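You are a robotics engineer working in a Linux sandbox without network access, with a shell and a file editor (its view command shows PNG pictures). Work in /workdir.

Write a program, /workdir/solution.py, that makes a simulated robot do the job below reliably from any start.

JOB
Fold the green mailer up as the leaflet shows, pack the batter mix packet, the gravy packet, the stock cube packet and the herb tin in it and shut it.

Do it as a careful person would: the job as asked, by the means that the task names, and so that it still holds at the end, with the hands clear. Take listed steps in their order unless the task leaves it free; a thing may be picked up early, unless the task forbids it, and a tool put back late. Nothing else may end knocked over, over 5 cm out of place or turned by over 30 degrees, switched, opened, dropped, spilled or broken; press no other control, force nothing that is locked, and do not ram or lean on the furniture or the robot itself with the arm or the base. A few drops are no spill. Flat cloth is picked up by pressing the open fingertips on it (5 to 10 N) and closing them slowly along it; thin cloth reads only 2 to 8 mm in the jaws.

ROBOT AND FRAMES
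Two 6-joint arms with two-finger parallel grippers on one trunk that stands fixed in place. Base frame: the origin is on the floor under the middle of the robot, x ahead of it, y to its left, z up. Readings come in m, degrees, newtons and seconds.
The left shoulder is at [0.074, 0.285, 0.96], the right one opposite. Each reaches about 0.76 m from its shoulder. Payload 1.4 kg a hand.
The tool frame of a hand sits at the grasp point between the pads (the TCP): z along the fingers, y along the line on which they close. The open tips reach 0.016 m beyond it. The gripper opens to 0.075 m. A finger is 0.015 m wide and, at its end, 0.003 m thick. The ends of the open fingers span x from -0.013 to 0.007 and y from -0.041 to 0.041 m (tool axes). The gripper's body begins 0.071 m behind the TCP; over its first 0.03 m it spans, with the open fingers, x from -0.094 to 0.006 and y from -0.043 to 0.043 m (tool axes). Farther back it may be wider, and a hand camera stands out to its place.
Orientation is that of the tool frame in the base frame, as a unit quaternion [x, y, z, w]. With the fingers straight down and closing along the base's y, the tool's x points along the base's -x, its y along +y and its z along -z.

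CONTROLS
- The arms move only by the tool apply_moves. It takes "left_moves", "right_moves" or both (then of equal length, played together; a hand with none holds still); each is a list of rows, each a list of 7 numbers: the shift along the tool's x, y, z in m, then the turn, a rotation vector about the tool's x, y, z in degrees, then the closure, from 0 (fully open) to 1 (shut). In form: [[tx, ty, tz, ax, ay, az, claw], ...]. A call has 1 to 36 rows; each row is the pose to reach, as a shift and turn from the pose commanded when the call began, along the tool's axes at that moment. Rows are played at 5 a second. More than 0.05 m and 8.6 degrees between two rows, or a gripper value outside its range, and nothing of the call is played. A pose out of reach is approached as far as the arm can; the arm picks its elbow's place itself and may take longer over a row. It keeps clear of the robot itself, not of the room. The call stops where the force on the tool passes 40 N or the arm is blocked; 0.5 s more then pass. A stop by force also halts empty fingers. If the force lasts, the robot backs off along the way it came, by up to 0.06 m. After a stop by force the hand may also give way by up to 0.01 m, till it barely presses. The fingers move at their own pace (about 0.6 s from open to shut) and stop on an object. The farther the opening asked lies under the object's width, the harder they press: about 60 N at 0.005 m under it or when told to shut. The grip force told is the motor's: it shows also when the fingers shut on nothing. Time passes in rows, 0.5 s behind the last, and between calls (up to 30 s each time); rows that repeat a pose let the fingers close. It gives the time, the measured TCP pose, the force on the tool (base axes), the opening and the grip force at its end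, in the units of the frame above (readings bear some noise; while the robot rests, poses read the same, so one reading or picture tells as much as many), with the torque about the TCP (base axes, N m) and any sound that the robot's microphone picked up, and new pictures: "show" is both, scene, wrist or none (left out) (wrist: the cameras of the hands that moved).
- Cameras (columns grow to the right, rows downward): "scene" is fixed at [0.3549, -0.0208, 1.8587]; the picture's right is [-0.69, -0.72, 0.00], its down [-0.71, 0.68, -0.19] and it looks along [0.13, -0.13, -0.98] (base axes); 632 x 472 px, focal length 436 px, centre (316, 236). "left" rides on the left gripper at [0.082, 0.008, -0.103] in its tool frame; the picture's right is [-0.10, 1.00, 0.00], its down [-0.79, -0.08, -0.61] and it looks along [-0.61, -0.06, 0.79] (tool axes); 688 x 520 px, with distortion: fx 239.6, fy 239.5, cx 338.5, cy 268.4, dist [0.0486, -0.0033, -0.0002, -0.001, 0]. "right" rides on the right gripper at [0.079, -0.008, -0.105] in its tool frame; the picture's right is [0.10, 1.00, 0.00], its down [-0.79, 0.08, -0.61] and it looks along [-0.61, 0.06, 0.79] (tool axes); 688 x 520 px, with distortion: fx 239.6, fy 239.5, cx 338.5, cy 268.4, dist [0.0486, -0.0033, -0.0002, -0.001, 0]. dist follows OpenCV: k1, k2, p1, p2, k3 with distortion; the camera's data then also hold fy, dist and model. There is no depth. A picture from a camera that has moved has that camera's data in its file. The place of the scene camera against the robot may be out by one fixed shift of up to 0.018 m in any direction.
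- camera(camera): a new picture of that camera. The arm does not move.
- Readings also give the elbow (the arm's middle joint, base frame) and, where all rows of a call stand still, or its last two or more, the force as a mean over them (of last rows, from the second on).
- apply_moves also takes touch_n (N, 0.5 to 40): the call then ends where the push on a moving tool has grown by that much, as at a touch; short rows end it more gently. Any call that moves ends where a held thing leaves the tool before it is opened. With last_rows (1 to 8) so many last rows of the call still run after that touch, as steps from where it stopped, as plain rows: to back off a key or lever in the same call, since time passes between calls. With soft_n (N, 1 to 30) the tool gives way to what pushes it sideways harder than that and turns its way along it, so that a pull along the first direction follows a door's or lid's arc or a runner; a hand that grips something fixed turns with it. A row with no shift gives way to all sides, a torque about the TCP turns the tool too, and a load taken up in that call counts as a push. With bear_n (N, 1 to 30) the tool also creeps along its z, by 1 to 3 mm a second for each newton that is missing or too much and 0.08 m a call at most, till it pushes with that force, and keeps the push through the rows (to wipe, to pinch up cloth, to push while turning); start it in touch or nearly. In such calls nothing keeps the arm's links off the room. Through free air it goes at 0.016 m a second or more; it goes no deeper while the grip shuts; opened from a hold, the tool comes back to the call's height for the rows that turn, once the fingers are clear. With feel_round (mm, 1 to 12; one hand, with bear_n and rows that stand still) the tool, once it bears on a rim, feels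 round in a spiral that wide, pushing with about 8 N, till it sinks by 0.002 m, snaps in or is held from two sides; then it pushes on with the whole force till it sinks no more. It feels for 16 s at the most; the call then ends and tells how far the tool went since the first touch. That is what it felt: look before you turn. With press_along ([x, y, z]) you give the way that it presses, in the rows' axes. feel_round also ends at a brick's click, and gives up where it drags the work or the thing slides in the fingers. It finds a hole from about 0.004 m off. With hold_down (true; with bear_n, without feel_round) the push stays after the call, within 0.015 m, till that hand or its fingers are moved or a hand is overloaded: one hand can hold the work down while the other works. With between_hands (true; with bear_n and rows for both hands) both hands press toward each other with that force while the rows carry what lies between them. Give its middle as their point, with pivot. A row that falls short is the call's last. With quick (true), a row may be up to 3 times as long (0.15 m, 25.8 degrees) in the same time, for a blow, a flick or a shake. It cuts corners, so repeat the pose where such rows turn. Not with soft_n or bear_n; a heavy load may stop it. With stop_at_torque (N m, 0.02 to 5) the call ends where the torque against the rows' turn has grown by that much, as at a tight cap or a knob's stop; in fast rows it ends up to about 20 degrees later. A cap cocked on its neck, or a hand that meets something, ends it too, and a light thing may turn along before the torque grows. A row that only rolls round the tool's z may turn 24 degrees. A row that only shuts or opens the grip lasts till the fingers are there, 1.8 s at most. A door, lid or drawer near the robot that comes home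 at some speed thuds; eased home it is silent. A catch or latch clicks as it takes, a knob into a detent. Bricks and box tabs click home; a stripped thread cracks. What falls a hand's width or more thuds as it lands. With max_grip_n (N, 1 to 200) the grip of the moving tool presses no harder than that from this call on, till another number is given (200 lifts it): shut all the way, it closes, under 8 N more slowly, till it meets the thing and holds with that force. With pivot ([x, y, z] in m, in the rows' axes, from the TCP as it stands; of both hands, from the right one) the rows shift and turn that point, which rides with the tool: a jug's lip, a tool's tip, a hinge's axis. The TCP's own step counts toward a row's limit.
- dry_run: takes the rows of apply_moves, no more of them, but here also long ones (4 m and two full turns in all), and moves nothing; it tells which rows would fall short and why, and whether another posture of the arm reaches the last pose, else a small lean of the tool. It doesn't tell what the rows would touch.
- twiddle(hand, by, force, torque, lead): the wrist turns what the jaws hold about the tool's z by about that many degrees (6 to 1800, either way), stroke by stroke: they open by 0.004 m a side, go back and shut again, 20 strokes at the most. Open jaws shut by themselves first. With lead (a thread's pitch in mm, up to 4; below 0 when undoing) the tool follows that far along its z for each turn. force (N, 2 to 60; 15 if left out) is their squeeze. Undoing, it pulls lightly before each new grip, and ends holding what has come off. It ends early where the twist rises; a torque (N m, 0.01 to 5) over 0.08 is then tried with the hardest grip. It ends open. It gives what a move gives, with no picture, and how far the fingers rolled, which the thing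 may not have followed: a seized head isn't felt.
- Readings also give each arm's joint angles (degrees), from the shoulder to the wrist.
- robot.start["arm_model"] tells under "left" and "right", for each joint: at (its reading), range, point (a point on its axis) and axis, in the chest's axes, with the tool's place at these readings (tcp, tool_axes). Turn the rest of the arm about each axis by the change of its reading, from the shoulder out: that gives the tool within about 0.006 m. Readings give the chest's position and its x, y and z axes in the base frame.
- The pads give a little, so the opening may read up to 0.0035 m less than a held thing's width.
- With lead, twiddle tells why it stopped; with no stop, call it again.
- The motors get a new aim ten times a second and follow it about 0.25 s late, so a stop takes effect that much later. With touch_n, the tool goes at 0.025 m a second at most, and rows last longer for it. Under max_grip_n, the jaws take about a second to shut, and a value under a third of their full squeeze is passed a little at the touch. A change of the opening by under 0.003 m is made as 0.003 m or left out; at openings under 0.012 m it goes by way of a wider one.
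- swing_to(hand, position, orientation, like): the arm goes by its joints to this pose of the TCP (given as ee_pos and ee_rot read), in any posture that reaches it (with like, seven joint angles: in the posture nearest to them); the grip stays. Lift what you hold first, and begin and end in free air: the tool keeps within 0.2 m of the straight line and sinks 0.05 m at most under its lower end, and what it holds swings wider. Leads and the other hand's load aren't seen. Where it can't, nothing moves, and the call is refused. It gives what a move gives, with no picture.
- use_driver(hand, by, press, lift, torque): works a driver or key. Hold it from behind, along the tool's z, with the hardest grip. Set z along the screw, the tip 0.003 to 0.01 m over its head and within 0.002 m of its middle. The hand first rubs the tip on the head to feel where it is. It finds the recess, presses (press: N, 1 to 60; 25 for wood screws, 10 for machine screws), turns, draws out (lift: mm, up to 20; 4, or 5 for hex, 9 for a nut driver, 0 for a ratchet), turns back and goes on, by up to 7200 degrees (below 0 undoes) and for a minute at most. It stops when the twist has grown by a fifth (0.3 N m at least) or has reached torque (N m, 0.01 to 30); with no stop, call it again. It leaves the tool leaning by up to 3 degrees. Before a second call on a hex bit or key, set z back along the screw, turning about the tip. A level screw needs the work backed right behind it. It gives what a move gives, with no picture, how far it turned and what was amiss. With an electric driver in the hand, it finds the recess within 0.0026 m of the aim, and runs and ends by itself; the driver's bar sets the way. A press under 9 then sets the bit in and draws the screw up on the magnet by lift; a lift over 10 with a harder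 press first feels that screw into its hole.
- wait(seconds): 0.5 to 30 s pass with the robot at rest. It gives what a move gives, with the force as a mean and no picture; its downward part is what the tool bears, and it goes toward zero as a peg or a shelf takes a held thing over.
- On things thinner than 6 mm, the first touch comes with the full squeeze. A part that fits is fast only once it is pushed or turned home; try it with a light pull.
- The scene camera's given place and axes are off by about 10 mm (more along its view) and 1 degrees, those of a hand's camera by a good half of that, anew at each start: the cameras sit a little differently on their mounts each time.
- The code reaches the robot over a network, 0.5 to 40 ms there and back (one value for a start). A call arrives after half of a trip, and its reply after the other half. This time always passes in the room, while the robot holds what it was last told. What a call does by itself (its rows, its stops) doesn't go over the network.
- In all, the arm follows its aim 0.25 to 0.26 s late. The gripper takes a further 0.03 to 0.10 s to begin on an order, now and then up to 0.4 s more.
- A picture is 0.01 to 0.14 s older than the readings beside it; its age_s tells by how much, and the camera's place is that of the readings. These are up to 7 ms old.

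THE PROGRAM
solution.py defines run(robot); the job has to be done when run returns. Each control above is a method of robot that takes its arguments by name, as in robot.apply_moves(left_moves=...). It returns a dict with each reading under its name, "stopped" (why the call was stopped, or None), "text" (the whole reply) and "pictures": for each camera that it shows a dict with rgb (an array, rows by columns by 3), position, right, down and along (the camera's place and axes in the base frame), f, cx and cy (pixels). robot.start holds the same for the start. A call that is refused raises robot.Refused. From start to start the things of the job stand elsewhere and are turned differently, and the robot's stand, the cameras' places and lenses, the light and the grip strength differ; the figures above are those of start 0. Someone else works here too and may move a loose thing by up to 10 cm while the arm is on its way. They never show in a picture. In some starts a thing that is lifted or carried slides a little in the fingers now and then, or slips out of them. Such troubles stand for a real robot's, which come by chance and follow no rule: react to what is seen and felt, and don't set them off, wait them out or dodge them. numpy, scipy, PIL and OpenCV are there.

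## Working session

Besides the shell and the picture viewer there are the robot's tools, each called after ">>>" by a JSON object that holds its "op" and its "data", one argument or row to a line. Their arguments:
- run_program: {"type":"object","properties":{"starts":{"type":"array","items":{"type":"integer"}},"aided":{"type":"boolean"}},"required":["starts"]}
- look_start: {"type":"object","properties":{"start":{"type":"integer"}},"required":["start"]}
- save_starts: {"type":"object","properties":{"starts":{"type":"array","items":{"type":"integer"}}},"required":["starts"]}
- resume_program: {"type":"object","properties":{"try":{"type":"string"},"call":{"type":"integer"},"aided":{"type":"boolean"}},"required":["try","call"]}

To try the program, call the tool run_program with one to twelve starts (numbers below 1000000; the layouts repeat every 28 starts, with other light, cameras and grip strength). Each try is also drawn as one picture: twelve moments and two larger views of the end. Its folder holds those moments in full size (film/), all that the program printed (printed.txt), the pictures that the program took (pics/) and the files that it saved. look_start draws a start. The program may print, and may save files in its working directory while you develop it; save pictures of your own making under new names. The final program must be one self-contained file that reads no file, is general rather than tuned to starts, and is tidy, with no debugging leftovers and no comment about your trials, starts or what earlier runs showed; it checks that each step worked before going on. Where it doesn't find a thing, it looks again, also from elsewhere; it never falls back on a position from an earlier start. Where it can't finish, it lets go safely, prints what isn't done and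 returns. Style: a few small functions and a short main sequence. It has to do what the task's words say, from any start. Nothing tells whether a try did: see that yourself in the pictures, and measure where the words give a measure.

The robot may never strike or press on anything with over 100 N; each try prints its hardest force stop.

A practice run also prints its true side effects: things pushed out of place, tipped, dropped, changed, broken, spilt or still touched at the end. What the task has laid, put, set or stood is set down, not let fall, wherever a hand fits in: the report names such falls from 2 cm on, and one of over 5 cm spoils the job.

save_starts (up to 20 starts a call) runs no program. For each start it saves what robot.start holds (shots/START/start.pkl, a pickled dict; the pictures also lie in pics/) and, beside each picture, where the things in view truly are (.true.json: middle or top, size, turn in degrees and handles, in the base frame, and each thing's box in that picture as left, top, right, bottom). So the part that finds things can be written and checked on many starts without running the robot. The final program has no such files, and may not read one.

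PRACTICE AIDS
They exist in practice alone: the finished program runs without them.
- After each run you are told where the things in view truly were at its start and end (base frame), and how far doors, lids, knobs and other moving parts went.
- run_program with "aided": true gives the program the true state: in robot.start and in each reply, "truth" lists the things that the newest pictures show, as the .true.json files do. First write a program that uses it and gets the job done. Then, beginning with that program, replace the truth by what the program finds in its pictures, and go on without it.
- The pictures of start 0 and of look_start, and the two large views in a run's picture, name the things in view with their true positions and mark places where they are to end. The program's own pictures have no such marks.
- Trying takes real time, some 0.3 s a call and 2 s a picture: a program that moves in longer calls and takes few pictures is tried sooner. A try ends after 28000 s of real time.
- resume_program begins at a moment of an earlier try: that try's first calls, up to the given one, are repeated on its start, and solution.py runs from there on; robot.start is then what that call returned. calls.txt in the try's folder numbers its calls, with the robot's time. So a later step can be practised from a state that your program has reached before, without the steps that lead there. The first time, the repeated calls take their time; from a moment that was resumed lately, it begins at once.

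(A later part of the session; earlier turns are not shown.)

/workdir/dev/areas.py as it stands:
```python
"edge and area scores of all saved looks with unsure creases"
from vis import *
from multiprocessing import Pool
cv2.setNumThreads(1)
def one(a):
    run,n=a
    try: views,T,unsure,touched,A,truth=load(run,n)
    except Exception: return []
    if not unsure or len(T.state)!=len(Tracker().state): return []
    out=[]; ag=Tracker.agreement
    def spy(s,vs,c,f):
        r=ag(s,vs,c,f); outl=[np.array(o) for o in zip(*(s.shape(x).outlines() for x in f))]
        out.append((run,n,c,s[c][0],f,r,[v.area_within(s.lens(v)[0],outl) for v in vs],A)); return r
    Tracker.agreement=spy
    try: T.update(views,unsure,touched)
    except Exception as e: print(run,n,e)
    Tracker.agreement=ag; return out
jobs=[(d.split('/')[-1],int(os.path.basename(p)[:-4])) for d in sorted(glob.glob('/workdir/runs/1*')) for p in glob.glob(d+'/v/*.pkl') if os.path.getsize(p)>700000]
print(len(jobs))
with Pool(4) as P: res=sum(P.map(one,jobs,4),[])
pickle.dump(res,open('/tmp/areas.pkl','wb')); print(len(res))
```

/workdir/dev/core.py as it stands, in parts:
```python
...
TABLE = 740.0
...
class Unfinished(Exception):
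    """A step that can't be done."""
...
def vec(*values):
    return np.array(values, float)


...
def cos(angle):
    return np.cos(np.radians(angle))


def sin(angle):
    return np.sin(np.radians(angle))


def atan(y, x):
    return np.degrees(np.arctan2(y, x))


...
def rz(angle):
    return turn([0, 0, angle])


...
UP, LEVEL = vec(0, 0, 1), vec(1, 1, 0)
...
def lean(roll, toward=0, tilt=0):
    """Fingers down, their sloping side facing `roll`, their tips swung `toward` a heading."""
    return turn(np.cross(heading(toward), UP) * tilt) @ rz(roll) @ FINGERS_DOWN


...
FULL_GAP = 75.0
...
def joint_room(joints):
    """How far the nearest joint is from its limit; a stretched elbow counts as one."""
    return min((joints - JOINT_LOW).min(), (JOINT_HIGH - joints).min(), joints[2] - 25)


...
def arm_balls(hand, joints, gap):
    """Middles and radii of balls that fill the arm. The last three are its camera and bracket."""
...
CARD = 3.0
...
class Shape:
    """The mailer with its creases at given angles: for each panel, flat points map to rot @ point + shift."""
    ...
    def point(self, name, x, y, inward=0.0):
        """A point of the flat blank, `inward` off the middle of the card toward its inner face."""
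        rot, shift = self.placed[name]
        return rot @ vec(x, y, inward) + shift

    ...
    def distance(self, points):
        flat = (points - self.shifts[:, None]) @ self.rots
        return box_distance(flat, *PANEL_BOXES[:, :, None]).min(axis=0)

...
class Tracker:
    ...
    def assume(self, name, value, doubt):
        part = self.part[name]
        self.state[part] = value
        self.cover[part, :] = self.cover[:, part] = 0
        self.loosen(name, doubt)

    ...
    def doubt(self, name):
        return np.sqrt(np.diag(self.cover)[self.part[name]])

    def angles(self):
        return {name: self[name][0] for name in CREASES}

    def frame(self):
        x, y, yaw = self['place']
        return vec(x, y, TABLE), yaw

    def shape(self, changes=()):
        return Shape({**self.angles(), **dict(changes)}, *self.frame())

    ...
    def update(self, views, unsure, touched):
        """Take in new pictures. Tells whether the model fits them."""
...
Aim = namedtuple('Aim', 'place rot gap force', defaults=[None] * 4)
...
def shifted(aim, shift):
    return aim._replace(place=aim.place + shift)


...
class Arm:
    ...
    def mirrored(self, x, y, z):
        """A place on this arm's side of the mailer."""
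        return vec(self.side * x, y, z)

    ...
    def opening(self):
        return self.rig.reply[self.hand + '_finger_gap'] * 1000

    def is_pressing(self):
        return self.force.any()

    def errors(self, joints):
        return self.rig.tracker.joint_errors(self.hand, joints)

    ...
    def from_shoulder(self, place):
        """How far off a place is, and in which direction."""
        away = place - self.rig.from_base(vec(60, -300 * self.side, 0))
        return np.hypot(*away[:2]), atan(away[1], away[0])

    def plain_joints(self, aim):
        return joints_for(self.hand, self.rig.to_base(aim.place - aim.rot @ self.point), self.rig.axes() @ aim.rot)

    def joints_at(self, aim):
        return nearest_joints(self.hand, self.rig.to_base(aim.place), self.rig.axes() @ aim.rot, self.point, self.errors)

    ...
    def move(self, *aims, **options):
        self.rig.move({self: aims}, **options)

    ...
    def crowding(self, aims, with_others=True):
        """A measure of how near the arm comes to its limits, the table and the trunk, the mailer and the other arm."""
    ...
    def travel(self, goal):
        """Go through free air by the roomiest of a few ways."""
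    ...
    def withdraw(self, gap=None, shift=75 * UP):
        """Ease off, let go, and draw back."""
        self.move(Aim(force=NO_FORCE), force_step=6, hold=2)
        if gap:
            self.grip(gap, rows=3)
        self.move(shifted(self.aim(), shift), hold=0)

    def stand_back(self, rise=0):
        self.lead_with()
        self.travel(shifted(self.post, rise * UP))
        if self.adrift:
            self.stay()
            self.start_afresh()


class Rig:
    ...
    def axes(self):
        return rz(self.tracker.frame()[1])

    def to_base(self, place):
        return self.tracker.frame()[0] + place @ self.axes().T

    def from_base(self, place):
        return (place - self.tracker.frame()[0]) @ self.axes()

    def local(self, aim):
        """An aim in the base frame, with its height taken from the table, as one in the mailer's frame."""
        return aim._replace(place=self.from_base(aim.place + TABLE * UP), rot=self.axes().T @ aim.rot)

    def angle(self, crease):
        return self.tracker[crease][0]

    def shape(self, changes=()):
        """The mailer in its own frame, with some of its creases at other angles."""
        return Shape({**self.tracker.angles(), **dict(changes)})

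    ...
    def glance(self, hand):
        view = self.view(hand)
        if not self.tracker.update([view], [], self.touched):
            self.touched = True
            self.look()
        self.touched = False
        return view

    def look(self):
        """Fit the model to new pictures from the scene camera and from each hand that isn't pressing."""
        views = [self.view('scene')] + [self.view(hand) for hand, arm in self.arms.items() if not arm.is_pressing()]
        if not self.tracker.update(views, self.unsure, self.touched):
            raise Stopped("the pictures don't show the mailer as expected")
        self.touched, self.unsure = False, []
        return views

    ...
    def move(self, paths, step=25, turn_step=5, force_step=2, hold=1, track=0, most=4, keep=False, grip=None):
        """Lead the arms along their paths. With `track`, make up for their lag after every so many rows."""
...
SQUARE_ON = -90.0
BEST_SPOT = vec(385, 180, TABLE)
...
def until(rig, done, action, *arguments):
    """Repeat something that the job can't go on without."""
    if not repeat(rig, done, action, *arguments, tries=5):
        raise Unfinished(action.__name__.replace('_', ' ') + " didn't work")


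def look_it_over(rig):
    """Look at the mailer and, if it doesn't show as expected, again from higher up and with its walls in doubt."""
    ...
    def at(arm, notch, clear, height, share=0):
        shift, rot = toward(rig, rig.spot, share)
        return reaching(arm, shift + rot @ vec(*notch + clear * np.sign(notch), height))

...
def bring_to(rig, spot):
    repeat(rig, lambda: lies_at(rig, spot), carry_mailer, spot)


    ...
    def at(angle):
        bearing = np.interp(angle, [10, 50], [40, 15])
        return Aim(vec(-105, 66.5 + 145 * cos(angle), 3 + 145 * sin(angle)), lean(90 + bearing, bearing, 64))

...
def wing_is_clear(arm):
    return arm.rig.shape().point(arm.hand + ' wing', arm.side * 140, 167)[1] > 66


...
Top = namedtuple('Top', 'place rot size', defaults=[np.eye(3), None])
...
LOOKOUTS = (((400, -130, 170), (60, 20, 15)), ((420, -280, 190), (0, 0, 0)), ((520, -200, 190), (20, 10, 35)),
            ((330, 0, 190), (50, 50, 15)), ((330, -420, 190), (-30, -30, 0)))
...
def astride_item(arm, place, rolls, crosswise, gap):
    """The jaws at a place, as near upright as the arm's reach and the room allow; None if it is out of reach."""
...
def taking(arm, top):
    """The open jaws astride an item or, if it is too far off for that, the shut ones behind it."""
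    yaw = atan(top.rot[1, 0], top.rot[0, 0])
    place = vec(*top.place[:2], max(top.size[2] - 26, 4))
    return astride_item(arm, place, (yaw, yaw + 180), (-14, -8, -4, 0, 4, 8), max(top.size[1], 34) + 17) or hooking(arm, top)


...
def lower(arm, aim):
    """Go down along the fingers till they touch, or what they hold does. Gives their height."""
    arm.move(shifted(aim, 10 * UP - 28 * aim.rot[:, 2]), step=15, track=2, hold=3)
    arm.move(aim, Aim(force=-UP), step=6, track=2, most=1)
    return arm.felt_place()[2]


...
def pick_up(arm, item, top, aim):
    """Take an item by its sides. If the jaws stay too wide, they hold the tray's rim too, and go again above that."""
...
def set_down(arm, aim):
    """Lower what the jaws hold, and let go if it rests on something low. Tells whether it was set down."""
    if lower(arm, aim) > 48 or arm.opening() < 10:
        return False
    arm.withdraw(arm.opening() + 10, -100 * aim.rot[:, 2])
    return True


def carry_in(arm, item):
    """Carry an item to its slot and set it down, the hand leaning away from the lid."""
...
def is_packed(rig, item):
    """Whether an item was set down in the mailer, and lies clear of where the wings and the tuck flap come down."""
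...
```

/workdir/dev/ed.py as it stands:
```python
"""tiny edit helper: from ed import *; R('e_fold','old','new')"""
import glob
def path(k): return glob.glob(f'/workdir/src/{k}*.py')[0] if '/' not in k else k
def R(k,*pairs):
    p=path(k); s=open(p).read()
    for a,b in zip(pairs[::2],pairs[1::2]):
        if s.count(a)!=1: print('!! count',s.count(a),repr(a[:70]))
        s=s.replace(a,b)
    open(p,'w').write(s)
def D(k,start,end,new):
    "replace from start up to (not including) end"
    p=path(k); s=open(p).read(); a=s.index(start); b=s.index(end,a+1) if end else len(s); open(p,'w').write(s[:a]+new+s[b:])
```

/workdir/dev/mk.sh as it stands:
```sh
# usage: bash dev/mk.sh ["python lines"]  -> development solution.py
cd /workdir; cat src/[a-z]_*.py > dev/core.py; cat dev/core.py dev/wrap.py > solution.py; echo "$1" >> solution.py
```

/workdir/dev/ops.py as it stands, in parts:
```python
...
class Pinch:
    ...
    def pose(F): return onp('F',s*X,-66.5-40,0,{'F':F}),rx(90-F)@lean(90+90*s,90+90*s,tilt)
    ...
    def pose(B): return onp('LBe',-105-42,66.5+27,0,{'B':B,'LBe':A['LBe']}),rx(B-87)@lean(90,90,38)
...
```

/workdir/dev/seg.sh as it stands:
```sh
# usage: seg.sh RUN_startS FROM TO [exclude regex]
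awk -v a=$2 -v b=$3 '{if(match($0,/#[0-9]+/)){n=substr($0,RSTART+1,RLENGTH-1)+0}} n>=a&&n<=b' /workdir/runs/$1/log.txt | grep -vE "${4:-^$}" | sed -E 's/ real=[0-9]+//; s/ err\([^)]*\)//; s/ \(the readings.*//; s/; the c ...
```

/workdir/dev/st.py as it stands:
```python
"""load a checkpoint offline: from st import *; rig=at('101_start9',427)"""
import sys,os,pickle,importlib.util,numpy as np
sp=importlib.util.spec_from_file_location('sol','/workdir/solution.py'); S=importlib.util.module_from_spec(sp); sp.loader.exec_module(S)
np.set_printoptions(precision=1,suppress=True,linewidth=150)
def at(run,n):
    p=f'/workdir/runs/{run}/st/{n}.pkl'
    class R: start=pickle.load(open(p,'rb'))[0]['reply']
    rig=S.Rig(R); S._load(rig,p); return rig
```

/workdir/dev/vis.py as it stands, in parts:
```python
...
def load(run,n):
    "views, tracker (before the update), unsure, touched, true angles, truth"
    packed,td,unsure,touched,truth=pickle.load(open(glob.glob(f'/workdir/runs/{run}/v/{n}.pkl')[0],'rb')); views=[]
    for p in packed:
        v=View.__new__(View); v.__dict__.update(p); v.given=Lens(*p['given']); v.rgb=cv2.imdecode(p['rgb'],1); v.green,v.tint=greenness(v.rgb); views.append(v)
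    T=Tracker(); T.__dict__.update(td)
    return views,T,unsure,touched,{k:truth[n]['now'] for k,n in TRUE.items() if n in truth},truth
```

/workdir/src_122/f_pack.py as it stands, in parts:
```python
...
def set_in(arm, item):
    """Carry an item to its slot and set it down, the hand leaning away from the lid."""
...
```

```bash
cd /workdir/dev; python3 - <<'E'
from ed import *
R('e','''def wing_is_clear(arm):
    return arm.rig.shape().point(arm.hand + ' wing', arm.side * 140, 167)[1] > 66
''','''def room_by_wing(arm):
    return arm.rig.shape().point(arm.hand + ' wing', arm.side * 140, 167)[1] - 63.5
''',
'''    start, way = rig.angle('back'), 1 if wing_is_clear(arm) else -1
''','''    start = rig.angle('back')
    way, end = (1, 87 + 2 * effort) if start < 85 else (-1, 92 - 1.5 * effort)
''',
'''    arm.move(at(86 + way * (1 + 2 * effort), 0), step=8, track=2, hold=3)
    arm.move(at(86, 10), shifted(at(86, 10), arm.mirrored(80, 0, 15)), hold=0)''',
'''    arm.move(at(end, 0), step=8, track=2, hold=3)
    arm.move(at(end, 12), shifted(at(end, 12), arm.mirrored(80, 0, 15)), hold=0)''',
"rig.angle('back') > 83 and wing_is_clear(arm)","rig.angle('back') > 83 and room_by_wing(arm) > 1.5 * effort",
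"edge = vec(-30, -66.5 - 65 * cos(angle), 65 * sin(angle))\n        rot = lean(0, 90,","edge = vec(-36, -66.5 - 65 * cos(angle), 65 * sin(angle))\n        rot = lean(0, 90,",
"Aim(vec(45, -10, CARD), lean(90, 180, 42), 0)","Aim(vec(53, -10, CARD), lean(90, 180, 42), 0)",
"vec(-30, -140, 110)","vec(-36, -140, 110)","vec(-30, -120, 55)","vec(-36, -120, 55)")
E
cd ..; ITEMS=1 bash dev/seg.sh 123_start66 440 700 'withdraw|OOR|out of reach' | cut -c1-160
```

```text
#440 squeeze_side l(-98 -9 28) e(5 1 0) F(0 0 0) g31 LI=55 
#441 grip l(-101 -9 28) e(2 1 0) F(-4 0 6) g24 LT=92 LI=70
   !#442 heard click, click
#442 squeeze_side l(-109 -11 30) e(-6 -1 0) F(-8 -1 1) g12 LFe=90 LBe=90 LT=80 LI=101 
#443 grip l(-107 -11 30) e(-4 -1 0) F(-1 -1 0) g19
#445 squeeze_side l(-104 -10 36) e(-1 0 0) F(0 0 -1) g19 
#446 grip l(-107 -10 36) e(-4 0 0) F(-1 1 0) g9
#452 LOOK sl 0.74 at(370 201 -90) LO~89/90
#460 LOOK slr 0.77 at(369 202 -90)
== #460 STEP pack the packets and the tin t=631
#462 FIND r gravy 0.89/0.80 at(307 179 24 18)
#464 FIND r stock 0.71/0.69 at(280 246 22 20)
#466 FIND r batte 0.96/0.83 at(336 111 25 26)
#468 FIND r herb  0.83/0.76 at(261 303 23 104)
== #468 pack_item gravy 0 t=638
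#470 FIND r gravy 0.89/0.80 at(307 179 24 18)
== #470 carry_mailer 0 t=640
#473 LOOK l 0.89 d(-1 1 0)
#475 grip_front l(-39 -68 42) e(1 -1 0) F(0 0 1) g38 
#476 grip l(-39 -67 41) e(1 0 0) F(-1 -1 2) g2 M+(1 3 0 t1)
#477 grip_front l(-39 -68 41) e(1 0 0) F(-1 -1 4) g2 
#487 carry_mailer l(97 -63 43) e(0 0 0) F(-1 -1 -1) g2 M+(133 5 1 t1) 
#495 LOOK slr 0.75 at(376 67 -90)
#497 LOOK r 0.71 d(1 1 -1)
#499 FIND r gravy 0.90/0.81 at(175 168 24 17)
#500 travel<close_in r(169 162 62) e(1 -1 -6) F(-1 4 0) g59 M+(3 18 9 t10) IK!9
#501 FIND r gravy 0.07/0.08
#502 travel<stand_back l(-170 -13 167) e(0 -3 -3) F(1 -2 -1) g0 M+(0 0 0 t10) 
#503 travel<stand_back r(200 -38 150) e(0 2 0) F(0 1 1) g0 M+(13 14 11 t0) IK!7
#506 LOOK slr 0.15 0.83 at(412 61 -70)
== #506 pack_item gravy 1 t=695
#508 FIND r gravy 0.85/0.75 at(206 63 24 -2)
== #508 carry_mailer 0 t=700
#511 LOOK l 0.84 d(-1 2 0)
#513 grip_front l(-42 -67 41) e(-2 0 -1) F(-1 -1 1) g38 
#514 grip l(-39 -67 41) e(1 0 0) F(-1 0 1) g2 M+(0 3 -1 t1)
#515 grip_front l(-40 -66 41) e(0 1 0) F(-1 0 2) g2 
#522 carry_mailer l(-80 -87 44) e(-3 -3 0) F(0 1 -1) g2 M+(-4 -45 -20 t1) 
#530 LOOK slr 0.78 at(370 67 -91)
#532 LOOK r 0.72 d(0 0 0)
#533 travel<search r(346 54 185) e(0 0 -5) F(0 1 0) g75 IK!2
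#534 FIND r gravy 0.85/0.77 at(174 174 24 19)
#536 FIND r gravy 0.67/0.62 at(165 168 24 21)
#538 FIND r gravy 0.62/0.66 at(164 171 24 23)
#541 lower r(158 169 40) e(-1 1 -1) F(-1 1 1) g59 
#546 lower r(164 172 6) e(0 1 2) F(-1 3 9) g59 
#547 pick_up r(163 172 6) e(-1 1 -1) F(1 -2 3) g59 
#548 grip r(164 171 7) e(0 0 -1) F(0 -1 1) g41
#549 pick_up r(167 167 51) e(3 -4 -12) F(0 0 -1) g41 gravy(532 -105 58 112 2) 
#550 travel<carry_in r(166 -12 107) e(2 -2 -3) F(0 0 0) g41 M+(14 -13 -9 t0) Lid=1 gravy(349 -93 114 -91 14) IK!3
#551 travel<carry_in r(64 6 103) e(1 -4 -6) F(2 -1 0) g41 B=90 gravy(367 9 109 -90 14) 
#555 lower r(45 30 41) e(-3 3 0) F(0 -1 0) g41 M+(4 10 5 t0) gravy(390 29 48 -90 16) 
#560 lower r(43 33 11) e(1 0 7) F(3 -4 8) g41 M+(0 2 1 t0) Lid=-1 gravy(393 31 18 -90 15) 
#568 LOOK slr 0.77 at(371 50 -93)
#570 LOOK r 0.72 d(1 2 0)
#570 FIND r gravy 0.87/0.72 at(21 34 24 2)
PACK #570 gravy True true(19 34 12 y2 t0)
== #570 pack_item batte 0 t=787
#572 FIND r batte 0.95/0.84 at(176 116 25 28)
#574 FIND r batte 0.84/0.85 at(172 114 25 28)
#577 lower r(185 123 35) e(-1 1 -2) F(0 1 0) g66 
#582 lower r(173 117 9) e(2 3 5) F(3 1 6) g66 
#583 pick_up r(173 117 10) e(2 3 -1) F(3 3 4) g66 
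#584 grip r(169 112 10) e(-3 -2 -1) F(0 2 2) g47
#585 pick_up r(171 109 59) e(-1 -5 -7) F(1 -1 -1) g47 batte(466 -130 63 115 1) 
#586 travel<carry_in r(173 -8 113) e(2 2 3) F(3 -3 4) g47 M+(-21 -21 -11 t0) batte(346 -123 118 86 24) gravy(378 47 14 -100 0) 
#587 travel<carry_in r(-14 -20 109) e(2 2 -3) F(3 -2 0) g47 M+(-187 -37 2 t0) batte(346 65 113 87 24) gravy(382 239 13 -99 0) 
   !#590 stopped stopped in row 1 (right hand): the force on the tool passed its limit at 44 N
#590 lower r(-52 7 88) e(0 0 0) F(0 1 2) g47 M+(-39 -3 5 t0) batte(375 101 92 83 18) gravy(387 281 14 -94 0) 
#591 pack_item r(-46 4 104) e(6 -4 -11) F(1 0 -2) g47 batte(371 95 106 84 20) 
#592 travel<pack_item r(176 109 107) e(5 -4 -8) F(0 -4 -1) g47 batte(466 -133 111 116 1) 
#597 lower r(187 122 34) e(1 0 -2) F(0 -2 0) g47 batte(477 -145 39 116 1) 
#602 lower r(173 115 9) e(1 2 5) F(4 4 11) g47 batte(472 -134 15 115 0) 
#606 travel<stand_back l(-168 -14 167) e(2 -4 -3) F(1 -2 0) g0 M+(0 1 0 t4) gravy(388 281 15 -94 4) 
#608 travel<stand_back r(201 -41 153) e(1 -1 3) F(0 2 1) g16 M+(0 0 0 t4) 
#612 LOOK slr 0.05 0.82 at(363 304 -98) M+(0 0 0 t4)
PACK #612 batte False true(422 169 9 y32 t0)
== #612 pack_item batte 1 t=839
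   !#613 GAP 4
   !#614 GAP 4
   !#615 GAP 4
   !#616 GAP 4
#616 travel<look_inside r(76 -6 218) e(0 0 0) F(22 -1 8) g75 M+(0 0 0 t7) IK!14
   !#617 GAP 4
   !#618 GAP 4
   !#619 GAP 4
   !#620 GAP 4
   !#621 GAP 4
```

```bash
cd /workdir; ITEMS=1 bash dev/seg.sh 123_start68 540 1100 'withdraw|OOR|out of reach|grip_front|grip l|LOOK [lr] |#[0-9]+ lower r.*g[0-9]+ $|pick_up' | cut -c1-150 | head -90; grep -h "items\|true" dev/areas.py | head
```

```text
#545 LOOK slr 0.79 at(369 207 -89)
#547 FIND r gravy 0.90/0.73 at(34 33 24 -2)
PACK #547 gravy True true(34 32 12 y-4 t0)
== #547 pack_item stock 0 t=739
#549 FIND r stock 0.96/0.89 at(281 168 22 20)
#551 FIND r stock 0.86/0.82 at(272 163 22 20)
#553 FIND r stock 0.87/0.83 at(270 163 22 20)
#563 grip r(271 164 6) e(0 1 -1) F(-1 1 3) g33
#565 travel<carry_in r(193 -11 108) e(3 -1 -2) F(0 1 1) g33 stock(357 14 116 -85 29) 
#566 travel<carry_in r(19 11 86) e(4 -4 -7) F(3 -1 -1) g33 stock(378 189 93 -84 28) 
#570 lower r(-31 32 43) e(-3 3 7) F(4 -2 0) g33 stock(400 238 49 -84 27) 
   !#573 stopped stopped in row 1 (right hand): the force on the tool passed its limit at 40 N
#573 lower r(-41 34 28) e(0 0 0) F(-1 0 1) g33 M+(8 -1 0 t0) RT=84 RI=95 gravy(401 159 13 92 0) stock(400 249 33 -84 25) 
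#574 pack_item r(-38 34 106) e(3 0 -9) F(0 0 -2) g33 stock(399 247 110 -84 24) 
#575 travel<pack_item r(271 160 110) e(0 -3 -5) F(2 -3 -1) g33 stock(531 -66 118 111 7) 
#579 lower r(265 161 43) e(-1 2 1) F(1 -1 0) g33 stock(535 -64 50 110 7) 
#584 lower r(269 164 5) e(-2 1 1) F(0 -2 3) g33 stock(536 -65 15 110 5) 
#594 LOOK slr 0.80 at(368 198 -90)
PACK #594 stock False true(264 168 12 y20 t0)
== #594 pack_item stock 1 t=806
#596 FIND r stock 0.00/0.00
#598 FIND r stock 0.96/0.92 at(277 157 22 20)
#600 FIND r stock 0.88/0.82 at(260 160 22 20)
#602 FIND r stock 0.95/0.79 at(272 168 22 20)
#604 FIND r stock 0.89/0.82 at(264 163 22 20)
#614 grip r(263 170 6) e(-1 7 -1) F(-1 1 3) g34 stock(538 -65 14 109 3)
#616 travel<carry_in r(191 -11 108) e(1 -1 -2) F(1 0 0) g33 stock(356 7 114 -86 26) 
#617 travel<carry_in r(14 11 89) e(5 -3 -7) F(3 -2 0) g33 stock(378 184 93 -85 25) 
#621 lower r(-32 31 42) e(-3 2 5) F(2 -1 1) g33 stock(399 229 46 -85 27) 
#626 lower r(-44 36 14) e(0 1 10) F(5 -4 8) g33 stock(405 240 19 -89 15) 
#634 LOOK slr 0.80 at(366 189 -91)
#636 FIND r stock 0.95/0.86 at(-42 28 22 0)
PACK #636 stock True true(-39 30 11 y-4 t0)
== #636 pack_item batte 0 t=875
#638 FIND r batte 0.98/0.82 at(307 40 25 21)
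== #638 carry_mailer 0 t=878
#652 carry_mailer l(6 -68 43) e(-1 -3 -1) F(-1 0 -2) g2 M+(42 -2 3 t1) gravy(404 107 14 93 1) stock(397 189 13 -92 1) 
#660 LOOK slr 0.78 at(368 149 -90)
#664 FIND r batte 0.98/0.82 at(267 28 25 19)
#666 FIND r batte 0.88/0.68 at(270 30 25 19)
#676 grip r(271 29 6) e(1 -1 -1) F(0 0 0) g47
#678 travel<carry_in r(191 -9 110) e(1 1 0) F(1 0 0) g47 batte(360 -52 118 -91 8) 
#679 travel<carry_in r(0 -27 101) e(3 -5 -7) F(5 -2 -2) g47 batte(340 140 106 -90 7) 
#683 lower r(-30 -20 41) e(-3 2 1) F(3 -2 -1) g47 batte(348 169 46 -90 9) 
#688 lower r(-40 -20 8) e(-3 2 4) F(4 -2 3) g47 batte(349 178 15 -90 1) 
#696 LOOK slr 0.82 at(363 149 -90)
#698 FIND r batte 0.97/0.73 at(-32 -15 25 1)
PACK #698 batte True true(-29 -16 13 y-1 t0)
== #698 pack_item herb  0 t=964
#700 FIND r herb  0.81/0.82 at(208 242 23 9)
== #700 carry_mailer 0 t=967
#716 carry_mailer l(43 -62 43) e(0 1 -1) F(-3 -2 1) g2 M+(80 5 0 t1) batte(353 98 15 -90 1) gravy(408 27 14 94 1) stock(408 110 14 -87 1) herb (616 -4
#724 LOOK slr 0.74 at(372 68 -89)
#728 FIND r herb  0.86/0.83 at(128 238 23 19)
#729 travel<close_in r(130 236 64) e(2 0 -2) F(1 0 1) g27 M+(0 -2 -1 t0) Lid=4 RW=3 small(511 -92 6 113 0) 
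#730 FIND r herb  0.89/0.85 at(127 240 23 19)
   !#731 the right forearm leant on something, up 
   !#732 the right forearm leant on something, up 
   !#733 the right forearm leant on something, up 
#733 lower r(122 255 62) e(-3 7 18) F(0 -2 3) g0 M+(-4 0 0 t0) Lid=-1 batte(352 102 14 -91 0) gravy(406 31 14 93 0) stock(407 114 13 -88 0) 
   !#734 stopped stopped in row 2 (right hand): the arm was blocked (forearm on something outside)
   !#734 the right forearm leant on something, up 
#734 lower r(123 271 70) e(0 0 0) F(0 -1 0) g0 Lid=-5 RW=-1 
   !#735 the right forearm leant on something, up 
   !#736 the right forearm leant on something, up 
#743 LOOK slr 0.73 at(367 71 -92)
== #743 pack_item herb  1 t=1024
#745 FIND r herb  0.86/0.85 at(125 239 23 22)
== #745 carry_mailer 0 t=1029
#760 carry_mailer l(-113 -71 43) e(-1 -2 0) F(-1 2 -3) g2 M+(-76 -5 2 t1) batte(348 177 16 -90 1) gravy(402 105 14 93 1) stock(403 189 14 -87 1) 
#768 LOOK slr 0.75 at(365 148 -90)
#771 travel<search r(428 52 184) e(-1 1 -6) F(0 1 2) g75 IK!3
#772 FIND r herb  0.88/0.86 at(211 237 23 20)
#774 FIND r herb  0.90/0.80 at(204 247 23 20)
#776 FIND r herb  0.95/0.86 at(203 247 23 21)
#788 draw_nearer r(224 193 22) e(0 1 4) F(-1 1 2) g0 herb (534 -85 14 111 0) 
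#792 FIND r herb  0.97/0.89 at(245 159 23 20)
== #792 carry_mailer 0 t=1096
#806 carry_mailer l(-95 -65 44) e(-1 -4 0) F(1 -2 -2) g2 M+(-54 -4 0 t1) batte(346 231 16 -90 1) gravy(400 159 14 93 1) stock(402 242 14 -88 1) 
#814 LOOK slr 0.79 at(364 202 -90)
#818 FIND r herb  0.97/0.89 at(300 164 23 20)
#820 FIND r herb  0.81/0.69 at(283 167 23 20)
#822 FIND r herb  0.77/0.71 at(281 167 23 20)
#832 grip r(282 165 4) e(1 -2 -1) F(-1 2 5) g40 herb (529 -87 14 110 0)
#834 travel<carry_in r(193 -12 106) e(3 -2 -4) F(3 -1 0) g40 herb (351 17 114 -91 0) 
#835 travel<carry_in r(72 -28 106) e(2 -4 -6) F(4 -2 0) g40 herb (335 138 112 -90 0) 
#839 lower r(56 -24 36) e(0 0 -5) F(4 -2 -1) g40 herb (340 153 42 -91 0) 
#844 lower r(49 -23 7) e(-1 1 3) F(-1 1 4) g40 herb (342 159 13 -91 0) 
#852 LOOK slr 0.78 at(360 200 -91)
#854 FIND r herb  0.92/0.68 at(42 -20 23 0)
```

```bash
cd /workdir/dev; python3 - <<'E'
from ed import *
R('a',"bend = elbow + atan(60, 245) if elbow > 0 else upper + fore - np.hypot(out, up)","bend = elbow + atan(60, 245)",
'"""The joint angles of a tool pose. Those of a pose out of reach lie outside their range."""','"""The joint angles of a tool pose, with a stretched elbow if it is out of reach."""')
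R('d',"+ np.clip(5 - joint_room(joints), 0, 20) ** 2","+ 2 * np.clip(5 - joint_room(joints), 0, 14) ** 2",
'''        ways = [[], [aside], [start + 60 * UP, aside], [aside, end + 60 * UP]]
''','''        wide = [vec(aside[0] + 70 * self.side, y, z + 40) for _, y, z in (start, end)]
        ways = [[], [aside], [start + 60 * UP, aside], [aside, end + 60 * UP], wide]
''')
D('e','def look_it_over','def survey','''def look_it_over(rig):
    """Look at the mailer and, if it doesn't show as expected, again from higher up and with its walls in doubt."""
    for rise in (0, 50, 100, 25):
        try:
            for arm in rig.arms.values():
                if not arm.is_pressing():
                    arm.stand_back(rise)
            expected = rig.tracker.frame()[0]
            rig.look()
            if np.linalg.norm(rig.from_base(expected)) < 70:
                return
        except Stopped:
            let_go(rig)
            rig.unsure += ['back', 'front']
    raise Unfinished("the mailer isn't to be seen")


def let_go(rig):
    for arm in rig.arms.values():
        if arm.is_pressing() or arm.crowding([arm.aim()]) > 200:
            with suppress(Stopped):
                arm.withdraw(min(arm.opening() + 27, FULL_GAP) * (arm.opening() > 1), 20 * UP - 70 * arm.aim().rot[:, 2])


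''')
R('a',"from collections import Counter, namedtuple\n","from collections import Counter, namedtuple\nfrom contextlib import suppress\n")
D('f','def carry_in','def look_inside','''def carry_in(rig, item):
    """Carry an item to its slot and set it down, the hand leaning away from the lid."""
    arm, slot = rig.right, vec(*item.slot, CARD + 1)
    if arm.from_shoulder(slot)[0] > SLOT_REACH:
        bring_to(rig, vec(rig.spot[0], 110, TABLE))
    aim = astride_item(arm, slot, [180], [-14 * (slot[1] > 0)], 0) or Aim(slot, lean(180, 150, 30), 0)
    for goal in (Aim(vec(min(arm.aim().place[0], 190), -10, 110), aim.rot, 0), shifted(aim, 10 * UP - 100 * aim.rot[:, 2])):
        arm.travel(goal)
        if arm.opening() < 10:
            return False
    rig.glance('right')
    return set_down(arm, aim)


def packing_spot(rig, aim):
    """The place nearest the right arm at which the mailer leaves that arm room for an aim."""
    middles, radii = map(np.concatenate, zip(*(arm_balls('right', rig.right.plain_joints(shifted(aim, rise * UP)), aim.gap)
                                               for rise in (0, 60))))
    return max((vec(rig.spot[0], y, TABLE) for y in range(65, 250, 20)),
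               key=lambda spot: min(45, *Shape(rig.tracker.angles(), spot, SQUARE_ON).distance(middles) - radii))


''')
R('f',"EASY_REACH = 535\n","EASY_REACH, SLOT_REACH = 535, 592\n",
'''    pick_up(arm, item, top, aim)
    try:
        rig.set_in[item] = carry_in(arm, item)
''','''    source = Aim(rig.to_base(aim.place) - TABLE * UP, rig.axes() @ aim.rot, 0)
    pick_up(arm, item, top, aim)
    try:
        rig.set_in[item] = carry_in(rig, item)
''','''            arm.travel(Aim(vec(*aim.place[:2], 115), aim.rot, 0))
            set_down(arm, aim._replace(gap=0))''','''            arm.travel(shifted(rig.local(source), 110 * UP))
            set_down(arm, rig.local(source))''',
'''        until(rig, lambda: is_packed(rig, item), pack_item, item)
    rig.right.stand_back()
''','''        until(rig, lambda: is_packed(rig, item), pack_item, item)
    rig.right.stand_back()
    rig.spot = BEST_SPOT
''')
E
cd ..; bash dev/mk.sh; cd dev; cat > packchk.py <<'E'
from st import *
import json,glob
def things(s):
    out={}
    for f in glob.glob(f'/workdir/shots/{s}/**/*.true.json',recursive=True):
        d=json.load(open(f)); d=d if isinstance(d,list) else d.get('things',d)
        out.update({t['name']:t for t in d})
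    return out
rig=at('123_start66',468); arm=rig.right
def place(y):
    rig.tracker.assume('place',[rig.spot[0],y,-90],S.vec(1,1,1)); rig.left.joints=rig.left.joints_at(rig.left.post)
worst=[99]
def move(*aims,**k):
    sh=rig.tracker.shape()
    for a in aims:
        arm.joints=arm.joints_at(a); arm.gap=a.gap
        m,r=S.arm_balls('right',arm.joints+arm.errors(arm.joints),a.gap); worst[0]=min(worst[0],(sh.distance(m)-r).min())
arm.move=move
def go(g): worst[0]=99; arm.travel(g); return round(worst[0])
for s in map(int,sys.argv[1:]) if sys.argv[1:] else range(28):
    T=things(s); out=[]; rig.spot=S.vec(367 if s in(3,10,12,18,25) else 385,180,740); y=180
    for it in S.ITEMS:
        if it.name not in T: continue
        t=T[it.name]; top=lambda:rig.local(S.Top(S.vec(t['centre'][0]*1000,t['centre'][1]*1000,it.size[2]+3),S.rz(t['yaw']),it.size))
        place(y); y=S.packing_spot(rig,S.taking(arm,top()))[1]; place(y)
        aim=S.taking(arm,top()); y2=S.packing_spot(rig,aim)[1]
        move(rig.local(S.Aim(S.vec(*S.LOOKOUTS[0][0]),S.lean(*S.LOOKOUTS[0][1]),75)))
        a=go(S.shifted(aim,25*S.UP-40*aim.rot[:,2])); b=None
        if aim.gap:
            move(S.shifted(aim,55*S.UP)); far=arm.from_shoulder(S.vec(*it.slot,4))[0]>S.SLOT_REACH
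            b=go(arm.post if far else S.Aim(S.vec(min(arm.aim().place[0],190),-10,110),S.lean(180,180,12),40))
        if y>65 or a<25 or (b or 99)<25 or y2!=y: out.append(f"{it.name[:4]} y{y:.0f}{'/%d'%y2 if y2!=y else ''} {a} {b}{' far' if aim.gap and far else ''}")
    print(s,' | '.join(out))
E
python3 packchk.py
```

```text
0 grav y65 59 24 | batt y65 61 24
1 
2 grav y65 49 19 | stoc y65 39 22 | batt y65 56 22
3 grav y125 48 35 | batt y205 57 58 far
4 
5 stoc y65 53 23 | batt y85 29 30
6 
7 stoc y145 28 28 far | batt y85 33 None | herb y105 49 35
8 grav y65 49 19 | stoc y65 53 20 | herb y65 59 23
9 herb y85 46 29
10 grav y125 26 35 | stoc y145 22 None | batt y145 57 35 | herb y165 33 None
11 herb y65 49 23
12 grav y185 66 35 | stoc y165 39 24 far | batt y165 58 26 | herb y205 46 None
13 grav y65 52 21
14 stoc y65 49 20 | batt y105/125 25 23
15 
16 stoc y65 37 22
17 batt y65 74 10 | herb y105 50 31
18 grav y165 38 30 | stoc y145 62 47 far | herb y125 56 33
19 
20 batt y85 66 35
21 batt y65 21 35
22 stoc y65 43 22 | batt y65 25 23 | herb y65 52 21
23 grav y65 55 23 | stoc y65 46 23
24 stoc y65 57 24 | batt y105 38 35
25 grav y105 42 35 | batt y105/125 47 22 | herb y65 21 35
26 stoc y65 56 24
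27 
```

```bash
cd /workdir/dev; python3 - <<'E'
from ed import *
R('d','''    def errors(self, joints):''','''    def is_carrying(self):
        return self.gap == 0 and self.opening() > 10

    def errors(self, joints):''',
"middles, radii = arm_balls(self.hand, joints, aim.gap)","middles, radii = arm_balls(self.hand, joints, FULL_GAP if self.is_carrying() else aim.gap)")
R('f',"if arm.gap == 0 and arm.opening() > 10:","if arm.is_carrying():","if lower(arm, aim) > 48 or arm.opening() < 10:","if lower(arm, aim) > 48 or not arm.is_carrying():",
"        if arm.opening() < 10:\n            return False","        if not arm.is_carrying():\n            return False")
E
cd ..; cp -r src src_127; bash dev/mk.sh "STOP=r'^(?!slide|lift_front|pack).* 3\$|fold_side.* 2'"; python3 dev/mock2.py 0 | tail -2
```

```text
== #339 fold_side right 2 t=503 real=5
mock done 339 calls 65 pictures 503 s
```

>>> {"op": "run_program", "data": {
  "starts": [66,68,56,61,62,64,67,69,70,71,75,77],
  "aided": true
}}

```text
start 66: the program ran to its end; ended at 707 s after 507 calls; force stops 0; side effects: kit box front is still touched; picture: runs/127_start66/film.png
truly, at the start (base frame, m): green mailer middle [0.368, 0.188, 0.741], turned -89.0 degrees; batter mix packet middle [0.471, -0.13, 0.755], turned 116.0 degrees; green mailer inside top [0.372, 0.188, 0.743], turned -89.0 degrees; gravy packet middle [0.539, -0.101, 0.754], turned 111.0 degrees; stock cube packet middle [0.608, -0.073, 0.753], turned 115.0 degrees; herb tin middle [0.676, -0.045, 0.754], turned 110.0 degrees; green mailer front wall middle [0.269, 0.186, 0.741], turned to 0.0 degrees (shut 90.0, open 0.0); green mailer right front ear middle [0.273, 0.051, 0.741], turned to -0.0 degrees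 (shut 90.0, open 0.0); green mailer right outer wall middle [0.371, 0.047, 0.741], turned to 0.0 degrees (shut 90.0, open 0.0); green mailer right wall top middle [0.371, 0.011, 0.741], turned to 0.0 degrees (shut 90.0, open 0.0); green mailer right inner wall middle [0.372, -0.024, 0.741], turned to 0.0 degrees (shut 90.0, open 0.0); green mailer back wall middle [0.467, 0.19, 0.741], turned to -0.0 degrees (shut 90.0, open 0.0); green mailer right back ear middle [0.468, 0.055, 0.741], turned to 0.0 degrees (shut 90.0, open 0.0); green mailer left front ear middle [0.268, 0.321, 0.741], turned to -0.0 degrees (shut 90.0, open 0.0); green mailer left outer wall middle [0.365, 0.329, 0.741], turned to 0.0 degrees (shut 90.0, open 0.0); pot stand frame middle [0.555, -0.565, 0.749], turned -90.0 degrees
truly, at the end (base frame, m): green mailer middle [0.365, 0.205, 0.742], turned -86.0 degrees; batter mix packet middle [0.471, -0.13, 0.755], turned 116.0 degrees; green mailer inside top [0.369, 0.206, 0.743], turned -86.0 degrees; gravy packet middle [0.539, -0.101, 0.754], turned 111.0 degrees; stock cube packet middle [0.608, -0.073, 0.753], turned 115.0 degrees; herb tin middle [0.676, -0.045, 0.754], turned 110.0 degrees; green mailer front wall middle [0.298, 0.201, 0.774], turned to 89.9 degrees (shut 90.0, open 0.0); green mailer left front ear middle [0.319, 0.318, 0.773], turned to 69.9 degrees (shut 90.0, open 0.0); green mailer left back ear middle [0.395, 0.312, 0.773], turned to 90.3 degrees (shut 90.0, open 0.0); green mailer left outer wall middle [0.355, 0.346, 0.742], turned to 0.4 degrees (shut 90.0, open 0.0); green mailer right inner wall middle [0.373, 0.075, 0.812], turned to 53.5 degrees (shut 90.0, open 0.0); green mailer right wall top middle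 [0.375, 0.05, 0.789], turned to 45.2 degrees (shut 90.0, open 0.0); green mailer right lid wing middle [0.439, 0.089, 0.873], turned to 0.8 degrees (shut 90.0, open 0.0); green mailer back wall middle [0.431, 0.21, 0.774], turned to 89.3 degrees (shut 90.0, open 0.0); green mailer left wall top middle [0.353, 0.382, 0.742], turned to -0.0 degrees (shut 90.0, open 0.0); green mailer right front ear middle [0.335, 0.099, 0.773], turned to 91.7 degrees (shut 90.0, open 0.0)
truly, parts that move: green mailer front wall turns from 90 (shut) to 0 (open) degrees: 0 at the start, 0 to 155.5 on the way, 89.9 at the end; green mailer right front ear turns from 90 (shut) to 0 (open) degrees: -0 at the start, -54.2 to 156 on the way, 91.7 at the end; green mailer right outer wall turns from 90 (shut) to 0 (open) degrees: 0 at the start, -0.1 to 81.9 on the way, 42.8 at the end; green mailer right wall top turns from 90 (shut) to 0 (open) degrees: 0 at the start, 0 to 92.2 on the way, 45.2 at the end; green mailer right inner wall turns from 90 (shut) to 0 (open) degrees: 0 at the start, -0.9 to 99.2 on the way, 53.5 at the end; green mailer back wall turns from 90 (shut) to 0 (open) degrees: -0 at the start, -0.1 to 159.4 on the way, 89.3 at the end; green mailer right back ear turns from 90 (shut) to 0 (open) degrees: 0 at the start, -66 to 164.3 on the way, 96.3 at the end; green mailer left front ear turns from 90 (shut) to 0 (open) degrees: -0 at the start, -60.1 to 158.3 on the way, 69.9 at the end
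== #507 fold_side right 2 t=706 real=1368

start 68: the program ran to its end; ended at 1600 s after 1149 calls; force stops 0; side effects: none; picture: runs/127_start68/film.png
truly, at the start (base frame, m): green mailer middle [0.46, 0.295, 0.741], turned -121.0 degrees; batter mix packet middle [0.398, -0.112, 0.755], turned 111.0 degrees; green mailer inside top [0.464, 0.292, 0.743], turned -121.0 degrees; gravy packet middle [0.468, -0.089, 0.754], turned 106.0 degrees; stock cube packet middle [0.539, -0.066, 0.753], turned 110.0 degrees; herb tin middle [0.609, -0.043, 0.754], turned 105.0 degrees; green mailer right front ear middle [0.307, 0.229, 0.741], turned to -0.0 degrees (shut 90.0, open 0.0); green mailer right wall top middle [0.369, 0.143, 0.741], turned to 0.0 degrees (shut 90.0, open 0.0); green mailer right inner wall middle [0.351, 0.112, 0.741], turned to 0.0 degrees (shut 90.0, open 0.0); green mailer right outer wall middle [0.388, 0.174, 0.741], turned to 0.0 degrees (shut 90.0, open 0.0); green mailer front wall middle [0.375, 0.345, 0.741], turned to 0.0 degrees (shut 90.0, open 0.0); green mailer right back ear middle [0.475, 0.129, 0.741], turned to 0.0 degrees (shut 90.0, open 0.0); green mailer back wall middle [0.545, 0.244, 0.741], turned to -0.0 degrees (shut 90.0, open 0.0); green mailer right lid wing middle [0.568, 0.089, 0.741], turned to 0.0 degrees (shut 90.0, open 0.0); pot stand frame middle [0.605, -0.565, 0.749], turned -90.0 degrees; green mailer left front ear middle [0.446, 0.46, 0.741], turned to -0.0 degrees (shut 90.0, open 0.0)
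truly, at the end (base frame, m): green mailer middle [0.405, 0.183, 0.741], turned -90.0 degrees; green mailer left wall top middle [0.406, 0.288, 0.807], turned to 82.3 degrees (shut 90.0, open 0.0); green mailer left outer wall middle [0.406, 0.292, 0.774], turned to 89.6 degrees (shut 90.0, open 0.0); green mailer left lid wing middle [0.405, 0.281, 0.78], turned to 89.1 degrees (shut 90.0, open 0.0); green mailer left inner wall middle [0.406, 0.285, 0.775], turned to 97.0 degrees (shut 90.0, open 0.0); green mailer right wall top middle [0.405, 0.078, 0.806], turned to 94.1 degrees (shut 90.0, open 0.0); green mailer right outer wall middle [0.405, 0.075, 0.774], turned to 89.6 degrees (shut 90.0, open 0.0); green mailer right inner wall middle [0.405, 0.082, 0.774], turned to 85.2 degrees (shut 90.0, open 0.0); green mailer right lid wing middle [0.405, 0.087, 0.78], turned to 91.7 degrees (shut 90.0, open 0.0); green mailer lid middle [0.406, 0.183, 0.804], turned to 90.8 degrees (shut 90.0, open 0.0); small steel tray middle [0.501, -0.08, 0.746], turned 108.0 degrees; green mailer front wall middle [0.338, 0.183, 0.774], turned to 89.2 degrees (shut 90.0, open 0.0); green mailer tuck flap middle [0.341, 0.183, 0.773], turned to 88.8 degrees (shut 90.0, open 0.0); green mailer back wall middle [0.471, 0.183, 0.774], turned to 91.2 degrees (shut 90.0, open 0.0)
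truly, parts that move: green mailer right front ear turns from 90 (shut) to 0 (open) degrees: -0 at the start, -47.4 to 157 on the way, 89.6 at the end; green mailer right wall top turns from 90 (shut) to 0 (open) degrees: 0 at the start, 0 to 99.4 on the way, 94.1 at the end; green mailer right inner wall turns from 90 (shut) to 0 (open) degrees: 0 at the start, 0 to 100.2 on the way, 85.2 at the end; green mailer right outer wall turns from 90 (shut) to 0 (open) degrees: 0 at the start, 0 to 90.4 on the way, 89.6 at the end; green mailer front wall turns from 90 (shut) to 0 (open) degrees: 0 at the start, 0 to 152 on the way, 89.2 at the end; green mailer right back ear turns from 90 (shut) to 0 (open) degrees: 0 at the start, -36.9 to 163.2 on the way, 90 at the end; green mailer back wall turns from 90 (shut) to 0 (open) degrees: -0 at the start, -0 to 150.7 on the way, 91.2 at the end; green mailer right lid wing turns from 90 (shut) to 0 (open) degrees: 0 at the start, -2.7 to 158.8 on the way, 91.7 at the end
Stopped in pack_item: the gravy packet isn't where it was seen
Stopped in pack_item: the gravy packet isn't where it was seen
Stopped in pack_item: stopped in row 2 (right hand): the arm was blocked (forearm on something outside); the commanded pose is now the measured one
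== #1149 END t=1600 real=2865

start 56: the program ran to its end; ended at 1096 s after 835 calls; force stops 0; side effects: none; picture: runs/127_start56/film.png
truly, at the start (base frame, m): green mailer middle [0.436, 0.118, 0.741], turned -87.0 degrees; batter mix packet middle [0.554, -0.396, 0.755], turned -133.0 degrees; green mailer inside top [0.44, 0.118, 0.743], turned -87.0 degrees; gravy packet middle [0.502, -0.343, 0.754], turned -138.0 degrees; stock cube packet middle [0.45, -0.29, 0.753], turned -134.0 degrees; herb tin middle [0.399, -0.238, 0.754], turned -139.0 degrees; green mailer right front ear middle [0.345, -0.021, 0.741], turned to -0.0 degrees (shut 90.0, open 0.0); green mailer front wall middle [0.337, 0.113, 0.741], turned to 0.0 degrees (shut 90.0, open 0.0); small steel tray middle [0.478, -0.319, 0.746], turned -136.0 degrees; green mailer right outer wall middle [0.443, -0.023, 0.741], turned to 0.0 degrees (shut 90.0, open 0.0); green mailer right wall top middle [0.445, -0.059, 0.741], turned to 0.0 degrees (shut 90.0, open 0.0); green mailer right inner wall middle [0.446, -0.094, 0.741], turned to 0.0 degrees (shut 90.0, open 0.0); green mailer left front ear middle [0.332, 0.248, 0.741], turned to -0.0 degrees (shut 90.0, open 0.0); green mailer right back ear middle [0.54, -0.012, 0.741], turned to 0.0 degrees (shut 90.0, open 0.0); green mailer left outer wall middle [0.429, 0.259, 0.741], turned to 0.0 degrees (shut 90.0, open 0.0); green mailer back wall middle [0.535, 0.123, 0.741], turned to -0.0 degrees (shut 90.0, open 0.0)
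truly, at the end (base frame, m): green mailer middle [0.387, 0.176, 0.741], turned -92.0 degrees; green mailer left wall top middle [0.39, 0.281, 0.807], turned to 81.7 degrees (shut 90.0, open 0.0); green mailer left outer wall middle [0.39, 0.284, 0.774], turned to 89.6 degrees (shut 90.0, open 0.0); green mailer left lid wing middle [0.389, 0.272, 0.78], turned to 91.8 degrees (shut 90.0, open 0.0); green mailer left inner wall middle [0.39, 0.277, 0.775], turned to 97.6 degrees (shut 90.0, open 0.0); green mailer right wall top middle [0.384, 0.07, 0.807], turned to 83.0 degrees (shut 90.0, open 0.0); green mailer right outer wall middle [0.384, 0.067, 0.774], turned to 89.6 degrees (shut 90.0, open 0.0); green mailer right inner wall middle [0.384, 0.074, 0.775], turned to 96.3 degrees (shut 90.0, open 0.0); green mailer right lid wing middle [0.384, 0.079, 0.78], turned to 91.0 degrees (shut 90.0, open 0.0); green mailer lid middle [0.387, 0.176, 0.804], turned to 90.8 degrees (shut 90.0, open 0.0); green mailer front wall middle [0.32, 0.177, 0.774], turned to 89.2 degrees (shut 90.0, open 0.0); green mailer tuck flap middle [0.323, 0.177, 0.773], turned to 88.8 degrees (shut 90.0, open 0.0); green mailer back wall middle [0.453, 0.174, 0.774], turned to 91.2 degrees (shut 90.0, open 0.0); small steel tray middle [0.479, -0.319, 0.746], turned -136.0 degrees
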